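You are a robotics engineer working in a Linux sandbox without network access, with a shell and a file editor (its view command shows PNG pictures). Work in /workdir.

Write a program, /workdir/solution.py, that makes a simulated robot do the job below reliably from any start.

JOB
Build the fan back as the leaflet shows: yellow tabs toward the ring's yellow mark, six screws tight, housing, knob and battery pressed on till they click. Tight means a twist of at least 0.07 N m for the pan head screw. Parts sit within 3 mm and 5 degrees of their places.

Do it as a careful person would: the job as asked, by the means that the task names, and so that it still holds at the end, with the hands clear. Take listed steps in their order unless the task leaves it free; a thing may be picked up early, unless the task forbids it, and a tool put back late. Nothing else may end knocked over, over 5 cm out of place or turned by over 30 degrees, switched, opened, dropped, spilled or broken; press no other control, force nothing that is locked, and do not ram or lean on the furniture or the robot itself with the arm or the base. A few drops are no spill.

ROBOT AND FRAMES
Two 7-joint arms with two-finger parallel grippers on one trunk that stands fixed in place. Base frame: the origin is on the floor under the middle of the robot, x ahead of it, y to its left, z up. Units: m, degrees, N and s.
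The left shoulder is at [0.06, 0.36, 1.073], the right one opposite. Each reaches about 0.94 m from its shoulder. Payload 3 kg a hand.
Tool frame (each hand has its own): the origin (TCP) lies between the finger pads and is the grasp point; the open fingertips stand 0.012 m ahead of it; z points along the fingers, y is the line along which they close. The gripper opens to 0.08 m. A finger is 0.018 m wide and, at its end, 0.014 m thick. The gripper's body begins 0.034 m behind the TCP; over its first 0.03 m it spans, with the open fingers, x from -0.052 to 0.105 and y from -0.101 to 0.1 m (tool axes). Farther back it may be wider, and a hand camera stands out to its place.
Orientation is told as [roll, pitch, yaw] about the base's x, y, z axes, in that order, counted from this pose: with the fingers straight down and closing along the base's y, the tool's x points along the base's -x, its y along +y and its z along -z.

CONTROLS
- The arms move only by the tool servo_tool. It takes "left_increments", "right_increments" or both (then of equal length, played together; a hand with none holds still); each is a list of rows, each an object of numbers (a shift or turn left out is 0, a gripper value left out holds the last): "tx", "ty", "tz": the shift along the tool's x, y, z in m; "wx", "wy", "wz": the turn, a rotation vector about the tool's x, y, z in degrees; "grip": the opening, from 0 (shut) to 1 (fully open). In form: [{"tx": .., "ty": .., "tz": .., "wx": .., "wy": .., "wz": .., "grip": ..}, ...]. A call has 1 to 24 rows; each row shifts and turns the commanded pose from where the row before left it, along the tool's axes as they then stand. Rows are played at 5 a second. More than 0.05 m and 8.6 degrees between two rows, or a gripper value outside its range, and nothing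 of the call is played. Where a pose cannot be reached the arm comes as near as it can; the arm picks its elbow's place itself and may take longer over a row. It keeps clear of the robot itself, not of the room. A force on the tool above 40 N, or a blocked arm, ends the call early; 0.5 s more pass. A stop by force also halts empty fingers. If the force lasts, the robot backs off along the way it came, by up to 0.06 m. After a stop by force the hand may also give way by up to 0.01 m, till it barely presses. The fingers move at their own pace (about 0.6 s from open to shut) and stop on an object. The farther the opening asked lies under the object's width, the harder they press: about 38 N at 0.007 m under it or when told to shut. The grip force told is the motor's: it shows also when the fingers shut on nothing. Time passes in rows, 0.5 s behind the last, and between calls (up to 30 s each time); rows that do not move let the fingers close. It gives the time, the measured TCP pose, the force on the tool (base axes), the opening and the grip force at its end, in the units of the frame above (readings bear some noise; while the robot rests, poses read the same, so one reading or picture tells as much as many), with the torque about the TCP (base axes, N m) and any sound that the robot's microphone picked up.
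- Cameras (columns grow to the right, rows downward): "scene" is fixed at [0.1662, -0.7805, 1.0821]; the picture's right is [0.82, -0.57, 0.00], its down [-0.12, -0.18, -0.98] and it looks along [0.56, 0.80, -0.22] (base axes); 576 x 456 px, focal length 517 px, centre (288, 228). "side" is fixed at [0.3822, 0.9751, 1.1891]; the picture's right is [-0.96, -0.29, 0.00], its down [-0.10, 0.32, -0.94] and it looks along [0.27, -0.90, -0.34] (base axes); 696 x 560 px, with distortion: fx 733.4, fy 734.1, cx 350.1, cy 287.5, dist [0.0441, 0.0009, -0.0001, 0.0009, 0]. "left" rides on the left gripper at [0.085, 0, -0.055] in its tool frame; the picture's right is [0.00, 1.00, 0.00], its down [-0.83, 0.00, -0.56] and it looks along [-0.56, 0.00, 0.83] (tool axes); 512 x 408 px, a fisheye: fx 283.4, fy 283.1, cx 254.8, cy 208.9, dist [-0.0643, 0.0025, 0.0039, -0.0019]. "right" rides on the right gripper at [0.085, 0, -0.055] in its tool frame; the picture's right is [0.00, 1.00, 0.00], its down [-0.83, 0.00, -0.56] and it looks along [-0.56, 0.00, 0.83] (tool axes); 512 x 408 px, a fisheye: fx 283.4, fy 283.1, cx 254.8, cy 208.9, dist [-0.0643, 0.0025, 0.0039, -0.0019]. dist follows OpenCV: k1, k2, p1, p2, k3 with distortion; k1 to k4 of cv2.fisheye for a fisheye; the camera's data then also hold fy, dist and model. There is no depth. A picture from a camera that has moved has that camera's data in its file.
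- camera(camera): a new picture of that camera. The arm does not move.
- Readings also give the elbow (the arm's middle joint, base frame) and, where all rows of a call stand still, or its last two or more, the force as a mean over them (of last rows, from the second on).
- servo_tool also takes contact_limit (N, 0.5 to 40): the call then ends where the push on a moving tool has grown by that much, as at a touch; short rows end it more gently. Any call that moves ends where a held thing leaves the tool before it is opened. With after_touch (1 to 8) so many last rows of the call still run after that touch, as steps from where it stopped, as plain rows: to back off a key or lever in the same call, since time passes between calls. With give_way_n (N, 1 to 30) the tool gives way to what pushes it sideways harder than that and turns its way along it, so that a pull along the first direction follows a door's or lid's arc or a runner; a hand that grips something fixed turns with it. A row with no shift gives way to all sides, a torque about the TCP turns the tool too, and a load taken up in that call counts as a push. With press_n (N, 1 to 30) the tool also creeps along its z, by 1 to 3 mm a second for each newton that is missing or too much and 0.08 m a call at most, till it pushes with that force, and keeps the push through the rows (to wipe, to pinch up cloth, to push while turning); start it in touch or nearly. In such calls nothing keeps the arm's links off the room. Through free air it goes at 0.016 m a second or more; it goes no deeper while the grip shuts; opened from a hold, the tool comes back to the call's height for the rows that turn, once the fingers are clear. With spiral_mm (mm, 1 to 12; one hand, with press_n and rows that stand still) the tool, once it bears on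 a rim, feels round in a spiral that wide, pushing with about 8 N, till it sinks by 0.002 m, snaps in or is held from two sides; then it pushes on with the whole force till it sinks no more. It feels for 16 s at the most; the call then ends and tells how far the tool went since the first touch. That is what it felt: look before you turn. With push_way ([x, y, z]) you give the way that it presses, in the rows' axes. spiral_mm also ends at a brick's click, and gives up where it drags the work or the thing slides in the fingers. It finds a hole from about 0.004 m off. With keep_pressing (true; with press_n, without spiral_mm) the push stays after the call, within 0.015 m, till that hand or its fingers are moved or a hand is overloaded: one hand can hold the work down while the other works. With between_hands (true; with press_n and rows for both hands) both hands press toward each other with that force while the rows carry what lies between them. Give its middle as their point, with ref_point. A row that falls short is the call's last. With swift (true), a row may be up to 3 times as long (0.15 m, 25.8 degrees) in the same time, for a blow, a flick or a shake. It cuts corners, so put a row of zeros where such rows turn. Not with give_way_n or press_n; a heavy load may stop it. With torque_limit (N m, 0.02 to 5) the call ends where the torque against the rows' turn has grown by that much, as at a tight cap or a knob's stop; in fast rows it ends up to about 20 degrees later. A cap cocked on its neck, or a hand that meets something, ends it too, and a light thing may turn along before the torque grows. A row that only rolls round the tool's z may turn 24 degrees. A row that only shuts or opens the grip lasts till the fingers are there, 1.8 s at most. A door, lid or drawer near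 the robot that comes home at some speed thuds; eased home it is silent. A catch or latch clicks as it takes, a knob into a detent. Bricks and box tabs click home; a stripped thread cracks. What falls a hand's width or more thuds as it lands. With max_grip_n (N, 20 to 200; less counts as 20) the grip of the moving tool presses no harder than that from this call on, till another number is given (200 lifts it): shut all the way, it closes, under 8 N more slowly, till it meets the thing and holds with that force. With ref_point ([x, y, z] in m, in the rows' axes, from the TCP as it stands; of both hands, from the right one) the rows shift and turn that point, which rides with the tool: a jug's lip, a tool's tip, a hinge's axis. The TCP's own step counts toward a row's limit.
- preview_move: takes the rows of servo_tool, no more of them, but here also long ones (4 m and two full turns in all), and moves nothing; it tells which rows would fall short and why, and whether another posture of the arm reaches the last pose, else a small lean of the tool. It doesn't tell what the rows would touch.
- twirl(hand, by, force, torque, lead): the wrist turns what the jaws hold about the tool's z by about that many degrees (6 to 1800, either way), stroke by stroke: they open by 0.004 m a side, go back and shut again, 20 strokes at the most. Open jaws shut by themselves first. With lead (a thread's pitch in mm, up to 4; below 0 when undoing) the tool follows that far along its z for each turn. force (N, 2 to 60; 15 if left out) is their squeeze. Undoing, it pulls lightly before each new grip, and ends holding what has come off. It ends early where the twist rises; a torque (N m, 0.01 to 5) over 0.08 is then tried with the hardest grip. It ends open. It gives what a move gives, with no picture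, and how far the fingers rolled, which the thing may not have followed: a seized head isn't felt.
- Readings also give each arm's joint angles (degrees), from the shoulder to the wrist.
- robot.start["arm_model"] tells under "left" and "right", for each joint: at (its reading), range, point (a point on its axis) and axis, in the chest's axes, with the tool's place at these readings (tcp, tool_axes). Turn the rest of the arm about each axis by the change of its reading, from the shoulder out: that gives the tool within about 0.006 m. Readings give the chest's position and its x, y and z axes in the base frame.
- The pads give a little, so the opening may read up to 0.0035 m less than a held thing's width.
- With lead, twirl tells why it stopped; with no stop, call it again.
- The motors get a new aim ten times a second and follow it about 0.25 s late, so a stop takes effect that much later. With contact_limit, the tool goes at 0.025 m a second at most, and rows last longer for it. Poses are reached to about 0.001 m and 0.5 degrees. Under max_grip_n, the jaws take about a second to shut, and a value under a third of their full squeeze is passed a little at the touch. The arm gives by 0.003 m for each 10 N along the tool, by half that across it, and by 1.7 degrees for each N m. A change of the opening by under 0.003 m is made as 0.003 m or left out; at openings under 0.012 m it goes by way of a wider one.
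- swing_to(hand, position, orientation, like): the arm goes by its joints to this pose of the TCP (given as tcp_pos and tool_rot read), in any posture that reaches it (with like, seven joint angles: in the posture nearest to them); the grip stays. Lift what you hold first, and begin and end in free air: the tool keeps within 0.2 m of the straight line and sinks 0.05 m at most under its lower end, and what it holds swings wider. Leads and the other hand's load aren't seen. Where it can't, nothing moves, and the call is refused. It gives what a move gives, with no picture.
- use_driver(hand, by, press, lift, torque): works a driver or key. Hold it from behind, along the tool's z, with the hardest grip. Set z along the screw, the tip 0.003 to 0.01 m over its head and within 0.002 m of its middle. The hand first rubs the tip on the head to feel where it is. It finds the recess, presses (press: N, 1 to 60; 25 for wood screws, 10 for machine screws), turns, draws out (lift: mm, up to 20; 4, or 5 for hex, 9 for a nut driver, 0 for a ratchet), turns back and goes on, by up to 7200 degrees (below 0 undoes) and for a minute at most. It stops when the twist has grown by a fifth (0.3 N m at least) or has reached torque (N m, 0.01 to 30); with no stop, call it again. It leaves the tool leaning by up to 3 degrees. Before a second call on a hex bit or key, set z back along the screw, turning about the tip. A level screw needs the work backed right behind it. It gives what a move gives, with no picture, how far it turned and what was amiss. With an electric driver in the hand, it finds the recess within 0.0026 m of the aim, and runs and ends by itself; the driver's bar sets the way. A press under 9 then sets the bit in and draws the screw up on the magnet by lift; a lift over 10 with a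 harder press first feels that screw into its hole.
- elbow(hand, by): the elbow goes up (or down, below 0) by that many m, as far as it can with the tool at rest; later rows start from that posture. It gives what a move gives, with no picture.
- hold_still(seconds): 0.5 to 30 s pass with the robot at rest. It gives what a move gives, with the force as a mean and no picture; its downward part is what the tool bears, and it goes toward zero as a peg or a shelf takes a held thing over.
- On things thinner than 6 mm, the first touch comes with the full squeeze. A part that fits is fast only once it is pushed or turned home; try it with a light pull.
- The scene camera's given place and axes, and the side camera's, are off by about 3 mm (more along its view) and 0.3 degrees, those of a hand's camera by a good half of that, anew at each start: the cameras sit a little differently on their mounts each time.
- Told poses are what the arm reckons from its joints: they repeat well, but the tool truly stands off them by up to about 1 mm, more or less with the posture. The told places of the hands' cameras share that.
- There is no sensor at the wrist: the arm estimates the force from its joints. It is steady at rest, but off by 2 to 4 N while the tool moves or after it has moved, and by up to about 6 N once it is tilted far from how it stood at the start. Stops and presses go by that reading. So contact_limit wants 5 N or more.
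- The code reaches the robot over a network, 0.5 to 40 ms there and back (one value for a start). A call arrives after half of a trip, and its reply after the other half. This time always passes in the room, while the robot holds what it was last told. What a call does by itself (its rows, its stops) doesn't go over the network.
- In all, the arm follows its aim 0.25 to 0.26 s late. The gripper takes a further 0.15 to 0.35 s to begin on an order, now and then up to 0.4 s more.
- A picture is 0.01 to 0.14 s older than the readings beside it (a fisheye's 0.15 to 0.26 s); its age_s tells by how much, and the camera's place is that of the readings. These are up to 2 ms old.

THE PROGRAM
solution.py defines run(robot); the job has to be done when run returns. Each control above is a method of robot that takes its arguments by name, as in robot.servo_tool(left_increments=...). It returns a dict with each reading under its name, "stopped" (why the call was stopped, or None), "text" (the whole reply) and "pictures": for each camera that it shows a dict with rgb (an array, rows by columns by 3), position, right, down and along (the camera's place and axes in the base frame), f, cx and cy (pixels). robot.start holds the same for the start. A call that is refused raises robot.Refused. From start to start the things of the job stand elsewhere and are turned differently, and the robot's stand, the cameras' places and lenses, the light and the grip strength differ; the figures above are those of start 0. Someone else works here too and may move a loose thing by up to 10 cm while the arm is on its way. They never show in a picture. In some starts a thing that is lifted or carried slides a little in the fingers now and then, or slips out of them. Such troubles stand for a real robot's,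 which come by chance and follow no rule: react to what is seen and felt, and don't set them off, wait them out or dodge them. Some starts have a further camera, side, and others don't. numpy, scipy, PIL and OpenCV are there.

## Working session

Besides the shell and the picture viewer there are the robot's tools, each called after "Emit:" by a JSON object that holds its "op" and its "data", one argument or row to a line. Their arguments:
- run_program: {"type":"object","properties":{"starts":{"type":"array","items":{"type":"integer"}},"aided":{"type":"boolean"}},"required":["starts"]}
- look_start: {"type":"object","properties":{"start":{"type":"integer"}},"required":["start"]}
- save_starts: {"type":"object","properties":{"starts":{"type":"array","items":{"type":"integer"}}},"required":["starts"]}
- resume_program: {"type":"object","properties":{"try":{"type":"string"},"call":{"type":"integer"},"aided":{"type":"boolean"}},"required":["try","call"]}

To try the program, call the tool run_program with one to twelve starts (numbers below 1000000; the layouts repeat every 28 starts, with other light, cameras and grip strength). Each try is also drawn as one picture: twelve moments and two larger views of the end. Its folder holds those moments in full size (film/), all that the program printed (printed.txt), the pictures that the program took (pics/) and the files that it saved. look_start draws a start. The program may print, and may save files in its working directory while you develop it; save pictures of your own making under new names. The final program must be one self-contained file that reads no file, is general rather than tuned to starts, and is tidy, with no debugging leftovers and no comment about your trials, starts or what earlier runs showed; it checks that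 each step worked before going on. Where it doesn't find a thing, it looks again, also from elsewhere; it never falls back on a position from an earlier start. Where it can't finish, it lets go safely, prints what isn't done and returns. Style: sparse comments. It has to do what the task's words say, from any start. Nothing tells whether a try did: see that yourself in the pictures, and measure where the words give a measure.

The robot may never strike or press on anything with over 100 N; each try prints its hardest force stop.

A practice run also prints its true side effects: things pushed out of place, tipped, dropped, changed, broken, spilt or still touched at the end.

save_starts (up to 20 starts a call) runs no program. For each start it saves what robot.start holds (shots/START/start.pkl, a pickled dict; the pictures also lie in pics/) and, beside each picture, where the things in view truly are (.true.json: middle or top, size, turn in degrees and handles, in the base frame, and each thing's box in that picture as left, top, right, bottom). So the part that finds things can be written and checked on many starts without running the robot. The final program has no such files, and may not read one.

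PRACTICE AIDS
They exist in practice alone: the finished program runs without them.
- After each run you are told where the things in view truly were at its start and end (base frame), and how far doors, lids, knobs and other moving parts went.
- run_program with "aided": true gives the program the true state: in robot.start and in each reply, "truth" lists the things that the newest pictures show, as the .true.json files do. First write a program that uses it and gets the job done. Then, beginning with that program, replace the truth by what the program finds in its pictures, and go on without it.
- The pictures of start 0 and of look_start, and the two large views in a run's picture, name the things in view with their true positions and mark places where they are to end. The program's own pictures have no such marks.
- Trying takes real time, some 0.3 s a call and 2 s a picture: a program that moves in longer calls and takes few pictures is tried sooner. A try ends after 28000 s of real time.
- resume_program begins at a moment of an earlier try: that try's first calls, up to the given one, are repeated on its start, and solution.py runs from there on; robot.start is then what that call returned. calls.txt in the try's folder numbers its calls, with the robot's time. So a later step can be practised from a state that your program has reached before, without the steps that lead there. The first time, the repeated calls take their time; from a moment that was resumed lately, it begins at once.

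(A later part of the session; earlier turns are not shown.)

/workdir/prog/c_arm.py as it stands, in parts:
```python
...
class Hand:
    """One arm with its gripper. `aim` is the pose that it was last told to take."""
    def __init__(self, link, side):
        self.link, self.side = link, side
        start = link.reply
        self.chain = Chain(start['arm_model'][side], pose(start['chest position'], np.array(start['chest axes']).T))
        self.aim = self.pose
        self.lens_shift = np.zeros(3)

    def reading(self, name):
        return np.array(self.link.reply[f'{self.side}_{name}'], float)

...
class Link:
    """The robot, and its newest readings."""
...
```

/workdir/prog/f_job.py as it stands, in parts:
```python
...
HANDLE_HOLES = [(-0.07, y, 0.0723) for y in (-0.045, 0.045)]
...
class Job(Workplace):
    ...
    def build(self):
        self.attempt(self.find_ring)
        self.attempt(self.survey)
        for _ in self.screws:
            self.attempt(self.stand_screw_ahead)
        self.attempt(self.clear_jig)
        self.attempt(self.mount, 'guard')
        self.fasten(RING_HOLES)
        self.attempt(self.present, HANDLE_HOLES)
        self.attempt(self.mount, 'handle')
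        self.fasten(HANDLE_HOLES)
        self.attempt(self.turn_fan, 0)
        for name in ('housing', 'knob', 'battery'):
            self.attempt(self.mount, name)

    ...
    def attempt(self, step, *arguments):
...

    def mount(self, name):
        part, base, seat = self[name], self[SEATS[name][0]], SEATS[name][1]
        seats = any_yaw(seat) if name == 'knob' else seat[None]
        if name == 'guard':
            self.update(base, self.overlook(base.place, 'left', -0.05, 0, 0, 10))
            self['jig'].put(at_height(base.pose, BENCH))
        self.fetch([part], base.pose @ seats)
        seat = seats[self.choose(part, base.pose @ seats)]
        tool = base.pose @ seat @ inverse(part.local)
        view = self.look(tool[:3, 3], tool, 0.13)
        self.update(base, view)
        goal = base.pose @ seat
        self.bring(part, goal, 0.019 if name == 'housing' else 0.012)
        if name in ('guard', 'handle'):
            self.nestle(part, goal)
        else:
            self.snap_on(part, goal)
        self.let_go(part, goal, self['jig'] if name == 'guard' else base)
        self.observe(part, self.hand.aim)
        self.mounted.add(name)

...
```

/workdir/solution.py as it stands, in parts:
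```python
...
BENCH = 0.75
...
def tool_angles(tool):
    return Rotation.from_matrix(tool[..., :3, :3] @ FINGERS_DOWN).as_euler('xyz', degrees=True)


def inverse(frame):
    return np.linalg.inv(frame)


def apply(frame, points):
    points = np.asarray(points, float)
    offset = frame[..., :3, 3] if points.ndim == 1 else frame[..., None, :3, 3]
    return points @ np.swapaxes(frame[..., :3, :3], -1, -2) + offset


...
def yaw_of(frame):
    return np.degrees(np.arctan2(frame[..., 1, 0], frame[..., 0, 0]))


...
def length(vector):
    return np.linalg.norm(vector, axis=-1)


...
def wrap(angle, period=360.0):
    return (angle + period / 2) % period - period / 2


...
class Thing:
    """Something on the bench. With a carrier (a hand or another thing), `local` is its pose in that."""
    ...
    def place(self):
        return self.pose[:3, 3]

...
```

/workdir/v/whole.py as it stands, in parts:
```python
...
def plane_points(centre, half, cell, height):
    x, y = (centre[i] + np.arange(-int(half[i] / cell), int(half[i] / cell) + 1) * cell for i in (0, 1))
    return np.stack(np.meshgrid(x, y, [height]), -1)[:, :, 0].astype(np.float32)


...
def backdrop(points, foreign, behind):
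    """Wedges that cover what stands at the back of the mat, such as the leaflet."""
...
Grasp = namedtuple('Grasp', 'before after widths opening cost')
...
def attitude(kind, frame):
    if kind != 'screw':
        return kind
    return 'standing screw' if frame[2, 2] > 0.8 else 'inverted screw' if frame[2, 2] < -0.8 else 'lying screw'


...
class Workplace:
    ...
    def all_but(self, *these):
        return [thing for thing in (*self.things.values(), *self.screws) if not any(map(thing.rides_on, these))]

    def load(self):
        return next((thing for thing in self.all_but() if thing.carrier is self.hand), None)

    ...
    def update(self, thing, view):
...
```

View /workdir/v/a.png

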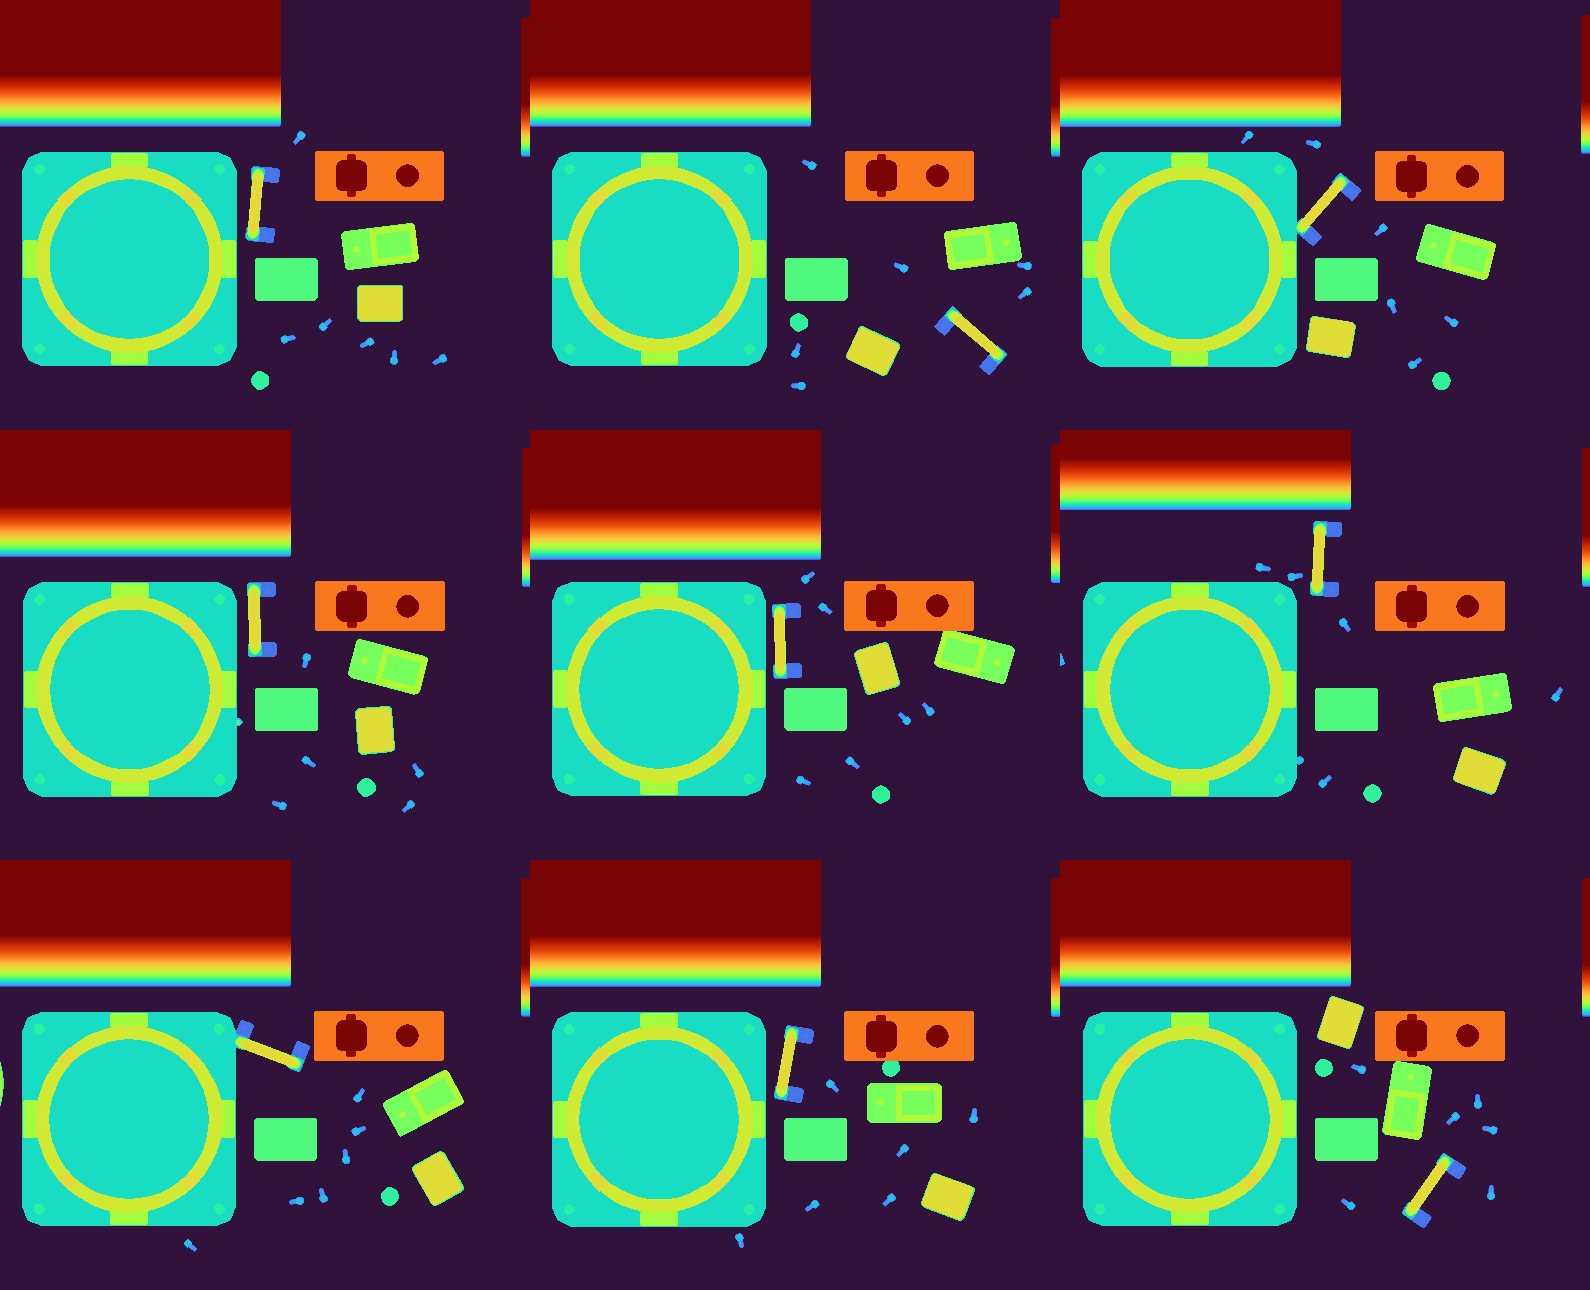

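```bash
cd /workdir && head -5 runs/018_start17/calls.txt | cut -c1-200; cat > prog/z_dev.py <<'E'


import pickle, base64, zlib, sys, traceback, time
DEV = {'job': None, 'log': open('log.txt', 'w'), 'views': [], 'states': [], 'events': [], 'calls': 0, 'truth': {}}
NAMES = {'control housing': 'housing', 'domed wire guard': 'guard', 'electric cross screwdriver': 'driver', 'pan head screw': 'screw', 'ribbed speed knob': 'knob', 'short carry handle': 'handle', 'small battery': 'battery', 'rim ring': 'ring'}
MID = {'housing': .0165, 'guard': .037, 'driver': .153, 'screw': .009, 'knob': .0085, 'handle': .023, 'battery': .022, 'ring': .016}
def mm(v): return (np.asarray(v) * 1000).round(1).tolist()
def log(*a):
    print('%d %.0f' % (DEV['calls'], DEV['job'].link.reply['clock']), *a, file=DEV['log'], flush=True)
def err(thing, frame=None):
    frame = thing.pose if frame is None else frame; T = DEV['job'].link.reply.get('truth', [])
    if thing.kind == 'driver':
        return ['tiperr %s ax %s' % (mm(np.array(t['pivot']) - frame[:3, 3]), t['axis'][:2]) for t in T if t['name'].endswith('shaft')]
    c = apply(frame, (0, 0, MID.get(thing.kind, 0))); T = [t for t in T if NAMES.get(t['name']) == thing.kind]
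    if not T: return ''
    t = min(T, key=lambda t: length(t['centre'] - c))
    return 'err %s yaw %.1f tilt %s' % (mm(t['centre'] - c), 0 if thing.kind in ('screw', 'knob') else wrap(t.get('yaw', 0) - yaw_of(frame)), t.get('tilt'))
def state(J):
    ref = lambda c: None if c is None else c.side if isinstance(c, Hand) else c.kind
    return dict(things=[(t.kind, t.local, ref(t.carrier)) for t in J.all_but()], foreign=J.foreign, hand=J.hand.side,
                hands={k: (h.aim, h.lens_shift, tuple(h.grasp) if h.grasp else None) for k, h in J.hands.items()}, calls=DEV['calls'],
                sets={k: set(v) for k, v in vars(J).items() if isinstance(v, set)}, start={k: v for k, v in J.link.reply.items() if k != 'pictures'})
def restore(J, s):
    L = [Thing(k, l, [] if k == 'backdrop' else None) for k, l, _ in s['things']]
    J.things = {t.kind: t for t in L if t.kind != 'screw'}; J.screws = [t for t in L if t.kind == 'screw']
    for t, (_, _, c) in zip(L, s['things']): t.carrier = {**J.hands, **J.things}.get(c)
    J.floor = plane_points(J['jig'].place, (0.45, 0.7), 0.005, BENCH); J.foreign = s['foreign']
    J['backdrop'].solids = backdrop(J.floor, J.foreign, J['jig'].place[0] + 0.16)
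    J.hand = J.hands[s['hand']]; vars(J).update({k: set(v) for k, v in s['sets'].items()})
    for k, (a, l, g) in s['hands'].items(): h = J.hands[k]; h.aim, h.lens_shift, h.grasp = a, l, g and Grasp(*g)
def note(what, *a):
    J = DEV['job']; h = J.hand
    if what == 'step':
        log('STEP', *a); DEV['states'].append({**state(J), 'step': a})
        if a[0] == STOP: raise KeyboardInterrupt
    elif what == 'plan': log(' plan', attitude(a[0].kind, a[0].pose), mm(a[0].place), a[1].hand and a[1].hand.side, '%.1f' % a[1].cost, 'direct' if a[2] else 'detour', a[1].hand and tool_angles(a[0].pose @ a[1].grasp.before).round())
    elif what == 'update':
        log('  see', a[0].kind, 'v%d' % a[1].number, '%.2f' % a[3], *([] if a[2] is None else [mm(a[2][:3, 3] - a[0].place), '%.1f' % wrap(yaw_of(a[2]) - yaw_of(a[0].pose)), err(a[0], a[2])]))
        DEV['events'].append(dict(what=what, index=J.all_but().index(a[0]), view=a[1].number, frame=a[2], score=a[3], **state(J)))
    elif what == 'picture': DEV['events'].append(dict(what=a[0], view=a[1].number, **state(J))); log('  picture', a[0], a[1].number)
    elif what == 'gripped': log('  gripped w %.1f' % (h.width * 1000), 'z %.1f' % ((h.pose - a[0].pose @ a[1].before)[2, 3] * 1000), err(a[0], h.pose @ inverse(a[1].after)))
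    elif what in ('brought', 'sunk', 'felt', 'driven'):
        log('  ' + what, mm(a[0].place - a[1][:3, 3]), 'F', h.reading('contact_force').round().tolist(), 'w %.1f' % (h.width * 1000), err(a[0]), tool_angles(h.pose).round() if what == 'brought' else '')
    elif what == 'drift':
        if np.abs(a[0]).max() > 15: log('  drift', a[0].round())
    else: log(' ', what, *[np.round(x, 1).tolist() if what == 'reach' else x for x in a])
_call, _picture, _init, _run, _print = Link.call, Hand.picture, Job.__init__, run, print
def call(self, name, **k):
    DEV['calls'] += 1; r = _call(self, name, **k)
    for t in r.get('truth', []): DEV['truth'][t['name']] = t
    x = [l for l in r['text'].split('\n') if 'heard' in l or 'reach' in l or 'stopped' in l and 'as much as was asked' not in l]
    if x: log('   !', ' / '.join(x).replace('; the commanded pose is now the measured one', '')[:170])
    return r
def picture(self):
    v = _picture(self); v.number = len(DEV['views'])
    DEV['views'].append(dict(pictures={self.side: self.link.reply['pictures'][self.side]}, opening=v.opening, shift=self.lens_shift, truth=self.link.reply.get('truth', [])))
    return v
def init(self, robot):
    s = RESUME and pickle.loads(zlib.decompress(base64.b64decode(RESUME)))
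    if s: robot.start.update({**s['start'], **robot.start})
    _init(self, robot); DEV['job'] = self
    if s: restore(self, s); DEV['calls'] = s['calls']
def print(*a, **k):
    if not k: log('PRINT', *a)
    _print(*a, **k)
Link.call, Hand.picture, Job.__init__ = call, picture, init
def run(robot):
    t = time.process_time()
    try: _run(robot)
    except KeyboardInterrupt: pass
    except Exception: print(traceback.format_exc()[-900:])
    log('END cpu %.0f' % (time.process_time() - t)); DEV['states'].append({**state(DEV['job']), 'step': ('end',)})
    pickle.dump({k: DEV[k] for k in ('states', 'events', 'truth')}, open('states.pkl', 'wb'))
    for v in DEV['views']:
        for p in v['pictures'].values(): p['rgb'] = cv2.imencode('.jpg', np.ascontiguousarray(p['rgb']), [1, 97, cv2.IMWRITE_JPEG_SAMPLING_FACTOR, cv2.IMWRITE_JPEG_SAMPLING_FACTOR_444])[1]
    pickle.dump(DEV['views'], open('views.pkl', 'wb'))
E
cat > build.py <<'E'
"""build.py final | dev [stop=STEP] [resume=RUNDIR:CALL]"""
import sys, glob, re, pickle, base64, zlib
src=''.join(open(f).read() for f in sorted(glob.glob('/workdir/prog/[a-y]_*.py')))
o=dict(a.split('=') for a in sys.argv[2:])
if sys.argv[1]=='final':
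    src=''.join(l for l in src.splitlines(True) if not l.lstrip().startswith('note('))
else:
    res=None
    if 'resume' in o:
        d,c=o['resume'].split(':'); s=[s for s in pickle.load(open(glob.glob(f'/workdir/runs/{d}/states.pkl')[0],'rb'))['states'] if s['calls']==int(c)][0]
        res=base64.b64encode(zlib.compress(pickle.dumps(s))).decode()
    src+=f'\nSTOP={o.get("stop")!r}\nRESUME={res!r}\n'+open('/workdir/prog/z_dev.py').read()
compile(src,'s','exec'); open('/workdir/solution.py','w').write(src); print(len(src.splitlines()),'lines')
E
python - <<'E'
s=open('prog/c_arm.py').read()
s=s.replace("        self.lens_shift = np.zeros(3)\n","        self.lens_shift, self.grasp = np.zeros(3), None\n")
open('prog/c_arm.py','w').write(s)
s=open('prog/f_job.py').read()
s=s.replace("""        self.attempt(self.find_ring)
        self.attempt(self.survey)
        for _ in self.screws:
            self.attempt(self.stand_screw_ahead)
        self.attempt(self.clear_jig)
""","""        if 'ring' not in self.things:
            self.attempt(self.find_ring)
            self.attempt(self.survey)
        if 'guard' not in self.mounted:
            for _ in self.screws:
                self.attempt(self.stand_screw_ahead)
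            self.attempt(self.clear_jig)
""").replace("""    def mount(self, name):
""","""    def mount(self, name):
        if name in self.mounted:
            return
""").replace("""        self.attempt(self.present, HANDLE_HOLES)
""","""        if 'handle' not in self.mounted:
            self.attempt(self.present, HANDLE_HOLES)
""")
open('prog/f_job.py','w').write(s)
s=open('lib.py').read()
s+='''
exec(''.join(open('/workdir/prog/z_dev.py').read().split('def restore')[1].split('def note')[0].join(['def restore',''])))
def load_views(d):
    V=pickle.load(open(glob.glob(f'/workdir/runs/{d}/views.pkl')[-1],'rb'))
    for v in V:
        for p in v['pictures'].values(): p['rgb']=cv2.imdecode(p['rgb'],1)
    return V
def load_states(d): return pickle.load(open(sorted(glob.glob(f'/workdir/runs/{d}/states.pkl'))[-1],'rb'))
def job_of(s):
    import types
    J=Job(types.SimpleNamespace(start=s['start'])); restore(J,s); return J
'''
open('lib.py','w').write(s)
E
python build.py dev stop=stand_screw_ahead
```

```text
1 3.3 s servo_tool
2 4.8 s servo_tool
3 6.3 s servo_tool
4 6.3 s camera
5 8.4 s servo_tool
1725 lines
```

Emit:
{"op": "run_program", "data": {
  "starts": [9,22],
  "aided": true
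}}

```text
start 9: the program ran to its end; ended at 80 s after 62 calls; force stops 0; side effects: none; picture: runs/021_start9/film.png
truly, at the start (base frame, m): domed wire guard middle [0.701, 0.322, 0.787], turned -114.0 degrees; short carry handle middle [0.901, -0.204, 0.773], turned -93.0 degrees; pan head screw middle [0.874, -0.155, 0.754], turned -16.0 degrees; pan head screw middle [0.804, -0.231, 0.754], turned 95.0 degrees; pan head screw middle [0.598, -0.163, 0.753], turned -111.0 degrees; pan head screw middle [0.888, -0.107, 0.754], turned -173.0 degrees; pan head screw middle [0.565, -0.201, 0.754], turned 66.0 degrees; control housing middle [0.693, -0.424, 0.766], turned 99.0 degrees; ribbed speed knob middle [0.549, -0.274, 0.758], turned 90.0 degrees; small battery middle [0.583, -0.434, 0.772], turned -109.0 degrees; rim ring middle [0.705, 0.0, 0.778], turned -90.0 degrees; electric cross screwdriver middle [0.829, -0.333, 0.909], turned -90.0 degrees; way bar (green end pushed in: it drives in; red: o middle [0.824, -0.333, 0.858], slid to 0.005 (shut -0.005, open 0.005); cross screwdriver middle [0.83, -0.416, 0.851], turned -90.0 degrees; electric cross screwdriver shaft middle [0.83, -0.333, 0.805], turned to -0.0 degrees (shut 0.0, open 360.0)
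truly, at the end (base frame, m): domed wire guard middle [0.701, 0.322, 0.787], turned -114.0 degrees; short carry handle middle [0.901, -0.204, 0.773], turned -93.0 degrees; pan head screw middle [0.874, -0.155, 0.754], turned -16.0 degrees; pan head screw middle [0.804, -0.231, 0.754], turned 95.0 degrees; pan head screw middle [0.598, -0.163, 0.753], turned -111.0 degrees; pan head screw middle [0.888, -0.107, 0.754], turned -173.0 degrees; pan head screw middle [0.806, -0.194, 0.754], turned -143.0 degrees; pan head screw middle [0.565, -0.201, 0.754], turned 66.0 degrees; control housing middle [0.693, -0.424, 0.766], turned 99.0 degrees; ribbed speed knob middle [0.549, -0.274, 0.758], turned 90.0 degrees; small battery middle [0.583, -0.434, 0.772], turned -109.0 degrees; electric cross screwdriver middle [0.829, -0.333, 0.909], turned -90.0 degrees; way bar (green end pushed in: it drives in; red: o middle [0.824, -0.333, 0.858], slid to 0.005 (shut -0.005, open 0.005); cross screwdriver middle [0.83, -0.416, 0.851], turned -90.0 degrees; electric cross screwdriver shaft middle [0.83, -0.333, 0.805], turned to -0.0 degrees (shut 0.0, open 360.0); rim ring middle [0.705, 0.0, 0.778], turned -90.0 degrees
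truly, parts that move: way bar (green end pushed in: it drives in; red: o slides from -5 (shut) to 5 (open) mm: 5 at the start, 5 to 5 on the way, 5 at the end; electric cross screwdriver shaft turns from 0 (shut) to 360 (open) degrees: -0 at the start, -0 to -0 on the way, -0 at the end

start 22: the program ran to its end; ended at 80 s after 61 calls; force stops 0; side effects: none; picture: runs/021_start22/film.png
truly, at the start (base frame, m): domed wire guard middle [0.663, 0.342, 0.787], turned 61.0 degrees; short carry handle middle [0.81, -0.198, 0.773], turned -89.0 degrees; pan head screw middle [0.531, -0.227, 0.754], turned -140.0 degrees; pan head screw middle [0.598, -0.266, 0.753], turned 136.0 degrees; pan head screw middle [0.531, -0.42, 0.754], turned -50.0 degrees; pan head screw middle [0.751, -0.265, 0.754], turned -9.0 degrees; pan head screw middle [0.581, -0.433, 0.753], turned -149.0 degrees; pan head screw middle [0.656, -0.163, 0.759], turned -31.0 degrees; control housing middle [0.739, -0.387, 0.766], turned -105.0 degrees; ribbed speed knob middle [0.558, -0.355, 0.758], turned 77.0 degrees; small battery middle [0.644, -0.368, 0.772], turned -175.0 degrees; rim ring middle [0.705, 0.0, 0.778], turned -90.0 degrees
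truly, at the end (base frame, m): domed wire guard middle [0.663, 0.342, 0.787], turned 61.0 degrees; short carry handle middle [0.81, -0.198, 0.773], turned -89.0 degrees; pan head screw middle [0.531, -0.227, 0.754], turned -140.0 degrees; pan head screw middle [0.598, -0.266, 0.753], turned 136.0 degrees; pan head screw middle [0.531, -0.42, 0.754], turned -50.0 degrees; pan head screw middle [0.751, -0.265, 0.754], turned -9.0 degrees; pan head screw middle [0.581, -0.433, 0.753], turned -149.0 degrees; pan head screw middle [0.656, -0.163, 0.759], turned -31.0 degrees; control housing middle [0.739, -0.387, 0.766], turned -105.0 degrees; ribbed speed knob middle [0.558, -0.355, 0.758], turned 77.0 degrees; small battery middle [0.644, -0.368, 0.772], turned -175.0 degrees; electric cross screwdriver middle [0.829, -0.333, 0.909], turned -90.0 degrees; way bar (green end pushed in: it drives in; red: o middle [0.824, -0.333, 0.858], slid to 0.005 (shut -0.005, open 0.005); cross screwdriver middle [0.83, -0.416, 0.851], turned -90.0 degrees; electric cross screwdriver shaft middle [0.83, -0.333, 0.805], turned to -0.0 degrees (shut 0.0, open 360.0); rim ring middle [0.705, 0.0, 0.778], turned -90.0 degrees
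truly, parts that move: way bar (green end pushed in: it drives in; red: o slides from -5 (shut) to 5 (open) mm: 5 at the start, 5 to 5 on the way, 5 at the end; electric cross screwdriver shaft turns from 0 (shut) to 360 (open) degrees: -0 at the start, -0 to -0 on the way, -0 at the end
```

```bash
cd /workdir && ls && wc -l prog/*
```

```text
build.py
dry.py
lib.py
m1.py
meas.py
mont.py
pics
prog
runs
shots
solution.py
src
start0
t1.py
t2.py
t3.py
t4.py
t5.py
tr.py
v
  270 prog/a_geom.py
   60 prog/b_view.py
  298 prog/b_wsight.py
  187 prog/c_arm.py
  164 prog/d_plan.py
  268 prog/e_work.py
  399 prog/f_job.py
   76 prog/z_dev.py
 1722 total
```

```bash
cd /workdir && cat prog/a_geom.py prog/b_view.py
```

```text
"""Builds the fan back: guard, four screws, handle, two screws, housing, knob and battery."""
from collections import namedtuple
from contextlib import suppress
from functools import cached_property, lru_cache
from itertools import product

import cv2
import numpy as np
from scipy import ndimage
from scipy.optimize import minimize
from scipy.spatial import ConvexHull
from scipy.spatial.transform import Rotation

BENCH = 0.75
UP = np.array([0.0, 0.0, 1.0])
FINGERS_DOWN = np.diag([-1.0, 1.0, -1.0])


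class Setback(Exception):
    """A step went wrong and may be tried again."""


class NoGrasp(Setback):
    """A thing cannot be taken where it is thought to lie."""


class GiveUp(Exception):
    """The job cannot be finished."""


# Poses are 4 x 4 matrices, lengths metres, angles degrees.

def pose(place=(0, 0, 0), axes=np.eye(3)):
    result = np.eye(4)
    result[:3, :3], result[:3, 3] = axes, place
    return result


def turn(vector):
    return Rotation.from_rotvec(vector, degrees=True).as_matrix()


def flat(place, yaw=0.0):
    return pose(place, turn(UP * yaw))


def tool_axes(yaw, pitch=0.0, roll=0.0):
    return Rotation.from_euler('xyz', [roll, pitch, yaw], degrees=True).as_matrix() @ FINGERS_DOWN


def tool_angles(tool):
    return Rotation.from_matrix(tool[..., :3, :3] @ FINGERS_DOWN).as_euler('xyz', degrees=True)


def inverse(frame):
    return np.linalg.inv(frame)


def apply(frame, points):
    points = np.asarray(points, float)
    offset = frame[..., :3, 3] if points.ndim == 1 else frame[..., None, :3, 3]
    return points @ np.swapaxes(frame[..., :3, :3], -1, -2) + offset


def shifted(frame, by):
    result = np.array(frame)
    result[..., :3, 3] += by
    return result


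def at_height(frame, height):
    result = np.array(frame)
    result[..., 2, 3] = height
    return result


def swivelled(frame, point, vector):
    return pose(point, turn(vector)) @ pose(-np.asarray(point)) @ frame


def yaw_of(frame):
    return np.degrees(np.arctan2(frame[..., 1, 0], frame[..., 0, 0]))


def levelled(frame, height):
    return flat([*frame[:2, 3], height], yaw_of(frame))


def angle_between(a, b):
    trace = np.sum(a[..., :3, :3] * b[..., :3, :3], (-1, -2))
    return np.degrees(np.arccos(np.clip((trace - 1) / 2, -1, 1)))


def length(vector):
    return np.linalg.norm(vector, axis=-1)


def apart(a, b):
    return length(a[..., :3, 3] - b[..., :3, 3])


def wrap(angle, period=360.0):
    return (angle + period / 2) % period - period / 2


# Weights on log(r, g, b) that rise from a solid's surroundings to the solid.
ANY = (0.0, 0.0, 0.0)
DARK = (-0.33, -0.34, -0.33)
LIGHT = (0.33, 0.34, 0.33)
WARM = (1.4, -0.7, -0.7)
YELLOW = (0.9, 0.5, -1.0)
BLUE = (-0.3, -1.3, 1.8)


class Solid:
    """A convex piece. Its outline is looked for in pictures if it has a tone."""

    def __init__(self, points, tone=None, opaque=True):
        self.points, self.tone, self.opaque = np.array(points, float), tone, opaque
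        hull = ConvexHull(self.points)
        self.planes = np.unique(hull.equations.round(6), axis=0)
        edges = [(np.delete(hull.simplices[i], k), (i, j))
                 for i, row in enumerate(hull.neighbors) for k, j in enumerate(row)
                 if i < j and hull.equations[i, :3] @ hull.equations[j, :3] < 0.9999]
        self.ends = self.points[[ends for ends, _ in edges]]
        self.sides = hull.equations[[list(sides) for _, sides in edges]]

    def moved(self, frame):
        return Solid(apply(frame, self.points), self.tone, self.opaque)

    def distance(self, points):
        return (points @ self.planes[:, :3].T + self.planes[:, 3]).max(-1)

    def outline(self, eye):
        facing = self.sides @ np.append(eye, 1) > 0
        return self.ends[facing[:, 0] != facing[:, 1]]

    def hides(self, points, eye, margin):
        start = points @ self.planes[:, :3].T + self.planes[:, 3] - margin
        slope = (eye - points) @ self.planes[:, :3].T + 1e-12
        crossing = -start / slope
        return np.where(slope < 0, crossing, 0).max(1) < np.where(slope > 0, crossing, 1).min(1)


# The builders below take millimetres.

def box(x, y, z, tone=None, corner=0.0):
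    outline = [(x[i] - np.sign(i - .5) * corner * (1 - np.cos(a)), y[j] - np.sign(j - .5) * corner * (1 - np.sin(a)))
               for i in (0, 1) for j in (0, 1) for a in np.radians([0, 45, 90])]
    return Solid(np.array([(*point, level) for point in outline for level in z]) / 1000, tone)


def lathe(profile, tone=None, at=(0, 0), facets=20, opaque=True):
    angles = np.arange(facets) * 2 * np.pi / facets
    points = [(at[0] + r * np.cos(a), at[1] + r * np.sin(a), z) for z, r in profile for a in angles]
    return Solid(np.array(points) / 1000, tone, opaque)


def bore(x, y, z, radius, tone=DARK):
    return lathe([(z + .25, radius), (z + .3, radius)], tone, (x, y), 12)


def rod(a, b, radius, tone=None):
    ball = np.array([v / length(v) for v in np.array(list(product((-1, 0, 1), repeat=3))) if v.any()]) * radius
    return Solid(np.vstack([ball + a, ball + b]) / 1000, tone)


def arc(radii, angles, z, tone=None):
    points = [(r * np.cos(a), r * np.sin(a), level) for r in radii for a in np.radians(angles) for level in z]
    return Solid(np.array(points) / 1000, tone)


def round_about(solids, yaws):
    return [solid.moved(flat((0, 0, 0), yaw)) for yaw in yaws for solid in solids]


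def handle_half(side):
    y = 45 * side
    return [box((-19.5, 19.5), (y - 9, y + 9), (0, 2.3), ANY, 2), box((-19, -3), (y - 8, y + 8), (2, 10), ANY),
            bore(10, y, 2.3, 2.6, ANY), rod((-11, y, 8), (-11, y, 22), 6.2, ANY),
            rod((-11, y, 22), (-11, 41 * side, 33.5), 6.2, ANY),
            rod((-11, 41 * side, 33.5), (-11, 34 * side, 39), 6.2, ANY)]


# Each thing's frame has its origin under its middle. In the fan's parts, -x points to the yellow mark.
BLOCK_HOLES = [(x, y, 20) for x in (-15, 15) for y in (-30, 0, 30)]
SHAPES = {
    'block': [box((-30, 30), (-45, 45), (0, 20), BLUE, 2), *(bore(*hole, 2.15) for hole in BLOCK_HOLES)],
    'stand': [box((-35, 35), (-95, 95), (0, 70), WARM), bore(0, 42, 70, 4.5), lathe([(70, 3), (100, 3)], at=(0, -42)),
              lathe([(100, 11), (165, 15), (188, 14), (196, 8)], YELLOW, (0, -42))],
    'driver': [Solid(np.vstack([box((-21, 21), (-21, 21), (116, 215), corner=7).points,
                                box((-17, 17), (-17, 17), (114, 220), corner=4).points]), WARM),
               lathe([(86, 9), (114, 19)]), box((-30, 30), (-5, 5), (97, 107)), lathe([(0, .7), (5, 3), (86, 3)], ANY)],
    'jig': [box((-158.5, 158.5), (-158.5, 158.5), (0, 12), corner=27),
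            *round_about([box((139, 157), (-26, 26), (12, 30)), lathe([(12, 6), (16, 6)], at=(135, 135))],
                         (0, 90, 180, 270))],
    'ring': [*(arc((122, 138), (a, a + 7.5), (0, 27), DARK) for a in np.arange(0, 360, 7.5)),
             arc((123.5, 136.5), (172, 188), (27.3, 27.5), YELLOW),
             *round_about([box((122, 138), (-12, 12), (27, 32))], (45, 135, 225, 315))],
    'guard': [lathe([(0, 120.5), (20, 120.5), (40, 115), (52, 100), (58, 60)], facets=48, opaque=False),
              lathe([(57, 36), (58.5, 36)], ANY, facets=32), box((-22, 22), (-18, 18), (58.9, 73.3), ANY),
              *(box((-103.3, -56.7), (y - 12.7, y + 12.7), (55, 74), YELLOW) for y in (-45, 45)),
              *round_about([box((122.5, 139.5), (-7.7, 7.7), (5, 6.5), ANY), bore(130, 0, 6.5, 2.5)],
                           (45, 135, 225, 315))],
    'handle': [*handle_half(1), *handle_half(-1), rod((-11, -34, 39), (-11, 34, 39), 6.2, ANY)],
    'housing': [box((-53.5, 53.5), (-27.5, 27.5), (0, 24), ANY, 4),
                lathe([(24.4, 3), (31, 3), (33, 1.5)], LIGHT, (-36, 0), 12),
                *(box(x, (-25, 25), (24.4, 33), ANY) for x in ((-11, -6.5), (48.5, 53))),
                *(box((-11, 53), y, (24.4, 33), ANY) for y in ((-25, -20.5), (20.5, 25))),
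                *(box((13, 29), (y - 1.3, y + 1.3), (24.4, 24.6), LIGHT) for y in (-10, 0, 10))],
    'knob': [lathe([(0, 11.6), (17, 11.6)], WARM)],
    'battery': [box((-27, 27), (-20, 20), (0, 8), ANY), box((-32.5, 32.5), (-25.5, 25.5), (8, 18), ANY, 4),
                box((-31, 31), (-24, 24), (18, 43.5), ANY, 4)],
    'screw': [lathe([(0, 1.9), (12, 1.9)], ANY, facets=12), lathe([(12, 4.1), (16, 4.1), (18, 2.7)], ANY, facets=12)],
}
DRIVER_SEAT = pose((0, 0.042, 0.006))
SHAPES['full stand'] = SHAPES['stand'] + [solid.moved(DRIVER_SEAT) for solid in SHAPES['driver']]


@lru_cache
def finger_solids(opening):
    half = opening * 500
    return round_about([box((-9, 9), (half, half + 13.5), (-8, 12)),
                        box((-10.5, 10.5), (half + 2, half + 25), (-34, -8))], (0, 180))


HAND_SOLIDS = [
    Solid([(x * s, y * t, z) for x, y, z in [(.02, .102, -.034), (.031, .104, -.075), (.031, .1, -.102)]
           for s in (-1, 1) for t in (-1, 1)]),
    box((-53, -20), (-17, 17), (-80, -41)), box((76, 113), (-16, 16), (-82, -46)),
    rod((30, 0, -105), (95, 0, -64), 9), lathe([(-100, 46), (-295, 46)], facets=12),
    box((-46, 46), (-100, 100), (-145, -105), corner=40),
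]


def surface_points(solids, spacing):
    points = []
    for solid in solids:
        for a, b, c in solid.points[ConvexHull(solid.points).simplices]:
            n = int(2 * max(length(a - b), length(b - c), length(c - a)) / spacing) + 1
            i, j = np.triu_indices(n + 1)
            points.append(a + np.outer(i, b - a) / n + np.outer(n - j, c - a) / n)
    points = np.vstack([solid.points for solid in solids] + points)
    return points[np.unique(np.round(points / spacing), axis=0, return_index=True)[1]]


def radius_of(solids):
    return max(length(solid.points[:, :2]).max() for solid in solids)


class Thing:
    """Something on the bench. With a carrier (a hand or another thing), `local` is its pose in that."""

    def __init__(self, kind, local, solids=None):
        self.kind, self.local, self.carrier = kind, local, None
        self.solids = SHAPES[kind] if solids is None else solids

    @property
    def pose(self):
        return self.local if self.carrier is None else self.carrier.pose @ self.local

    @property
    def place(self):
        return self.pose[:3, 3]

    def put(self, frame, carrier=None):
        self.local, self.carrier = frame if carrier is None else inverse(carrier.pose) @ frame, carrier

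    def rides_on(self, other):
        return other in (self, self.carrier) or isinstance(self.carrier, Thing) and self.carrier.rides_on(other)


LENS = pose((0.085, 0, -0.055), turn((0, -34.22, 0)) @ turn((0, 0, 90)))


class View:
    """A picture from a hand's fisheye camera."""

    def __init__(self, picture, opening, lens_shift):
        self.rgb = np.ascontiguousarray(picture['rgb']).astype(np.float32)
        self.axes = Rotation.from_matrix(np.array([picture[k] for k in ('right', 'down', 'along')]).T).as_matrix()
        self.tool, self.opening = pose(picture['position'], self.axes) @ inverse(LENS), opening
        self.eye = apply(self.tool, LENS[:3, 3] + lens_shift)
        self.focal = np.array([picture['f'], picture['fy']])
        self.centre = np.array([picture['cx'], picture['cy']])
        self.bend = np.array([*picture['dist'][3::-1], 1.0])
        self.log = np.log(cv2.GaussianBlur(self.rgb, (0, 0), 0.7) + 14)

    def pixel(self, points):
        seen = (points - self.eye) @ self.axes
        radius = np.hypot(seen[..., 0], seen[..., 1]) + 1e-12
        angle = np.minimum(np.arctan2(radius, seen[..., 2]), 1.5)
        return seen[..., :2] * (angle * np.polyval(self.bend, angle ** 2) / radius)[..., None] * self.focal + self.centre

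    def ray(self, pixels):
        offset = (pixels - self.centre) / self.focal
        angle = radius = length(offset) + 1e-12
        for _ in range(8):
            angle = radius / np.polyval(self.bend, np.minimum(angle, 1.5) ** 2)
        return np.concatenate([offset * (np.sin(angle) / radius)[..., None], np.cos(angle)[..., None]], -1) @ self.axes.T

    def point(self, pixels, height):
        ray = self.ray(pixels)
        return self.eye + ray * ((height - self.eye[2]) / ray[..., 2])[..., None]

    def frames(self, pixels, border=3):
        inside = np.all((pixels >= border) & (pixels < np.array(self.rgb.shape[1::-1]) - border), -1)
        return inside & (length((pixels - self.centre) / self.focal) < 0.95)

    @cached_property
    def open_pixels(self):
        """1 where the picture shows the room, 0 where it shows the hand itself or nothing."""
        pixels = np.dstack(np.meshgrid(*map(np.arange, self.rgb.shape[1::-1])))
        mask = self.frames(pixels).astype(np.uint8)
        mask[(self.ray(pixels) @ self.tool[:3, :3]) @ (0.36, 0, 0.93) < 0] = 0
        for solid in finger_solids(self.opening):
            cv2.fillConvexPoly(mask, cv2.convexHull(self.pixel(apply(self.tool, solid.points)).astype(np.int32)), 0)
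        return cv2.erode(mask, np.ones((7, 7), np.uint8)).astype(np.float32)

    @cached_property
    def colours(self):
        red, blue = self.log[..., 0] - self.log[..., 1], self.log[..., 2] - self.log[..., 1]
        light = self.log.mean(2) - np.median(self.log[-8:, 200:312])
        tests = {'blue': (blue > 0.19) & (red < -0.15), 'mat': red < -0.36, 'orange': red > 0.33,
                 'yellow': blue < -0.66, 'wood': (blue < -0.2) & (red > 0), 'pale': light > -0.12, 'grey': red < 9}
        label = np.argmax(list(tests.values()), 0)
        return {name: (label == i) * self.open_pixels for i, name in enumerate(tests)}

    def sample(self, image, points):
        return cv2.remap(image, self.pixel(points).astype(np.float32), None, cv2.INTER_LINEAR)
```

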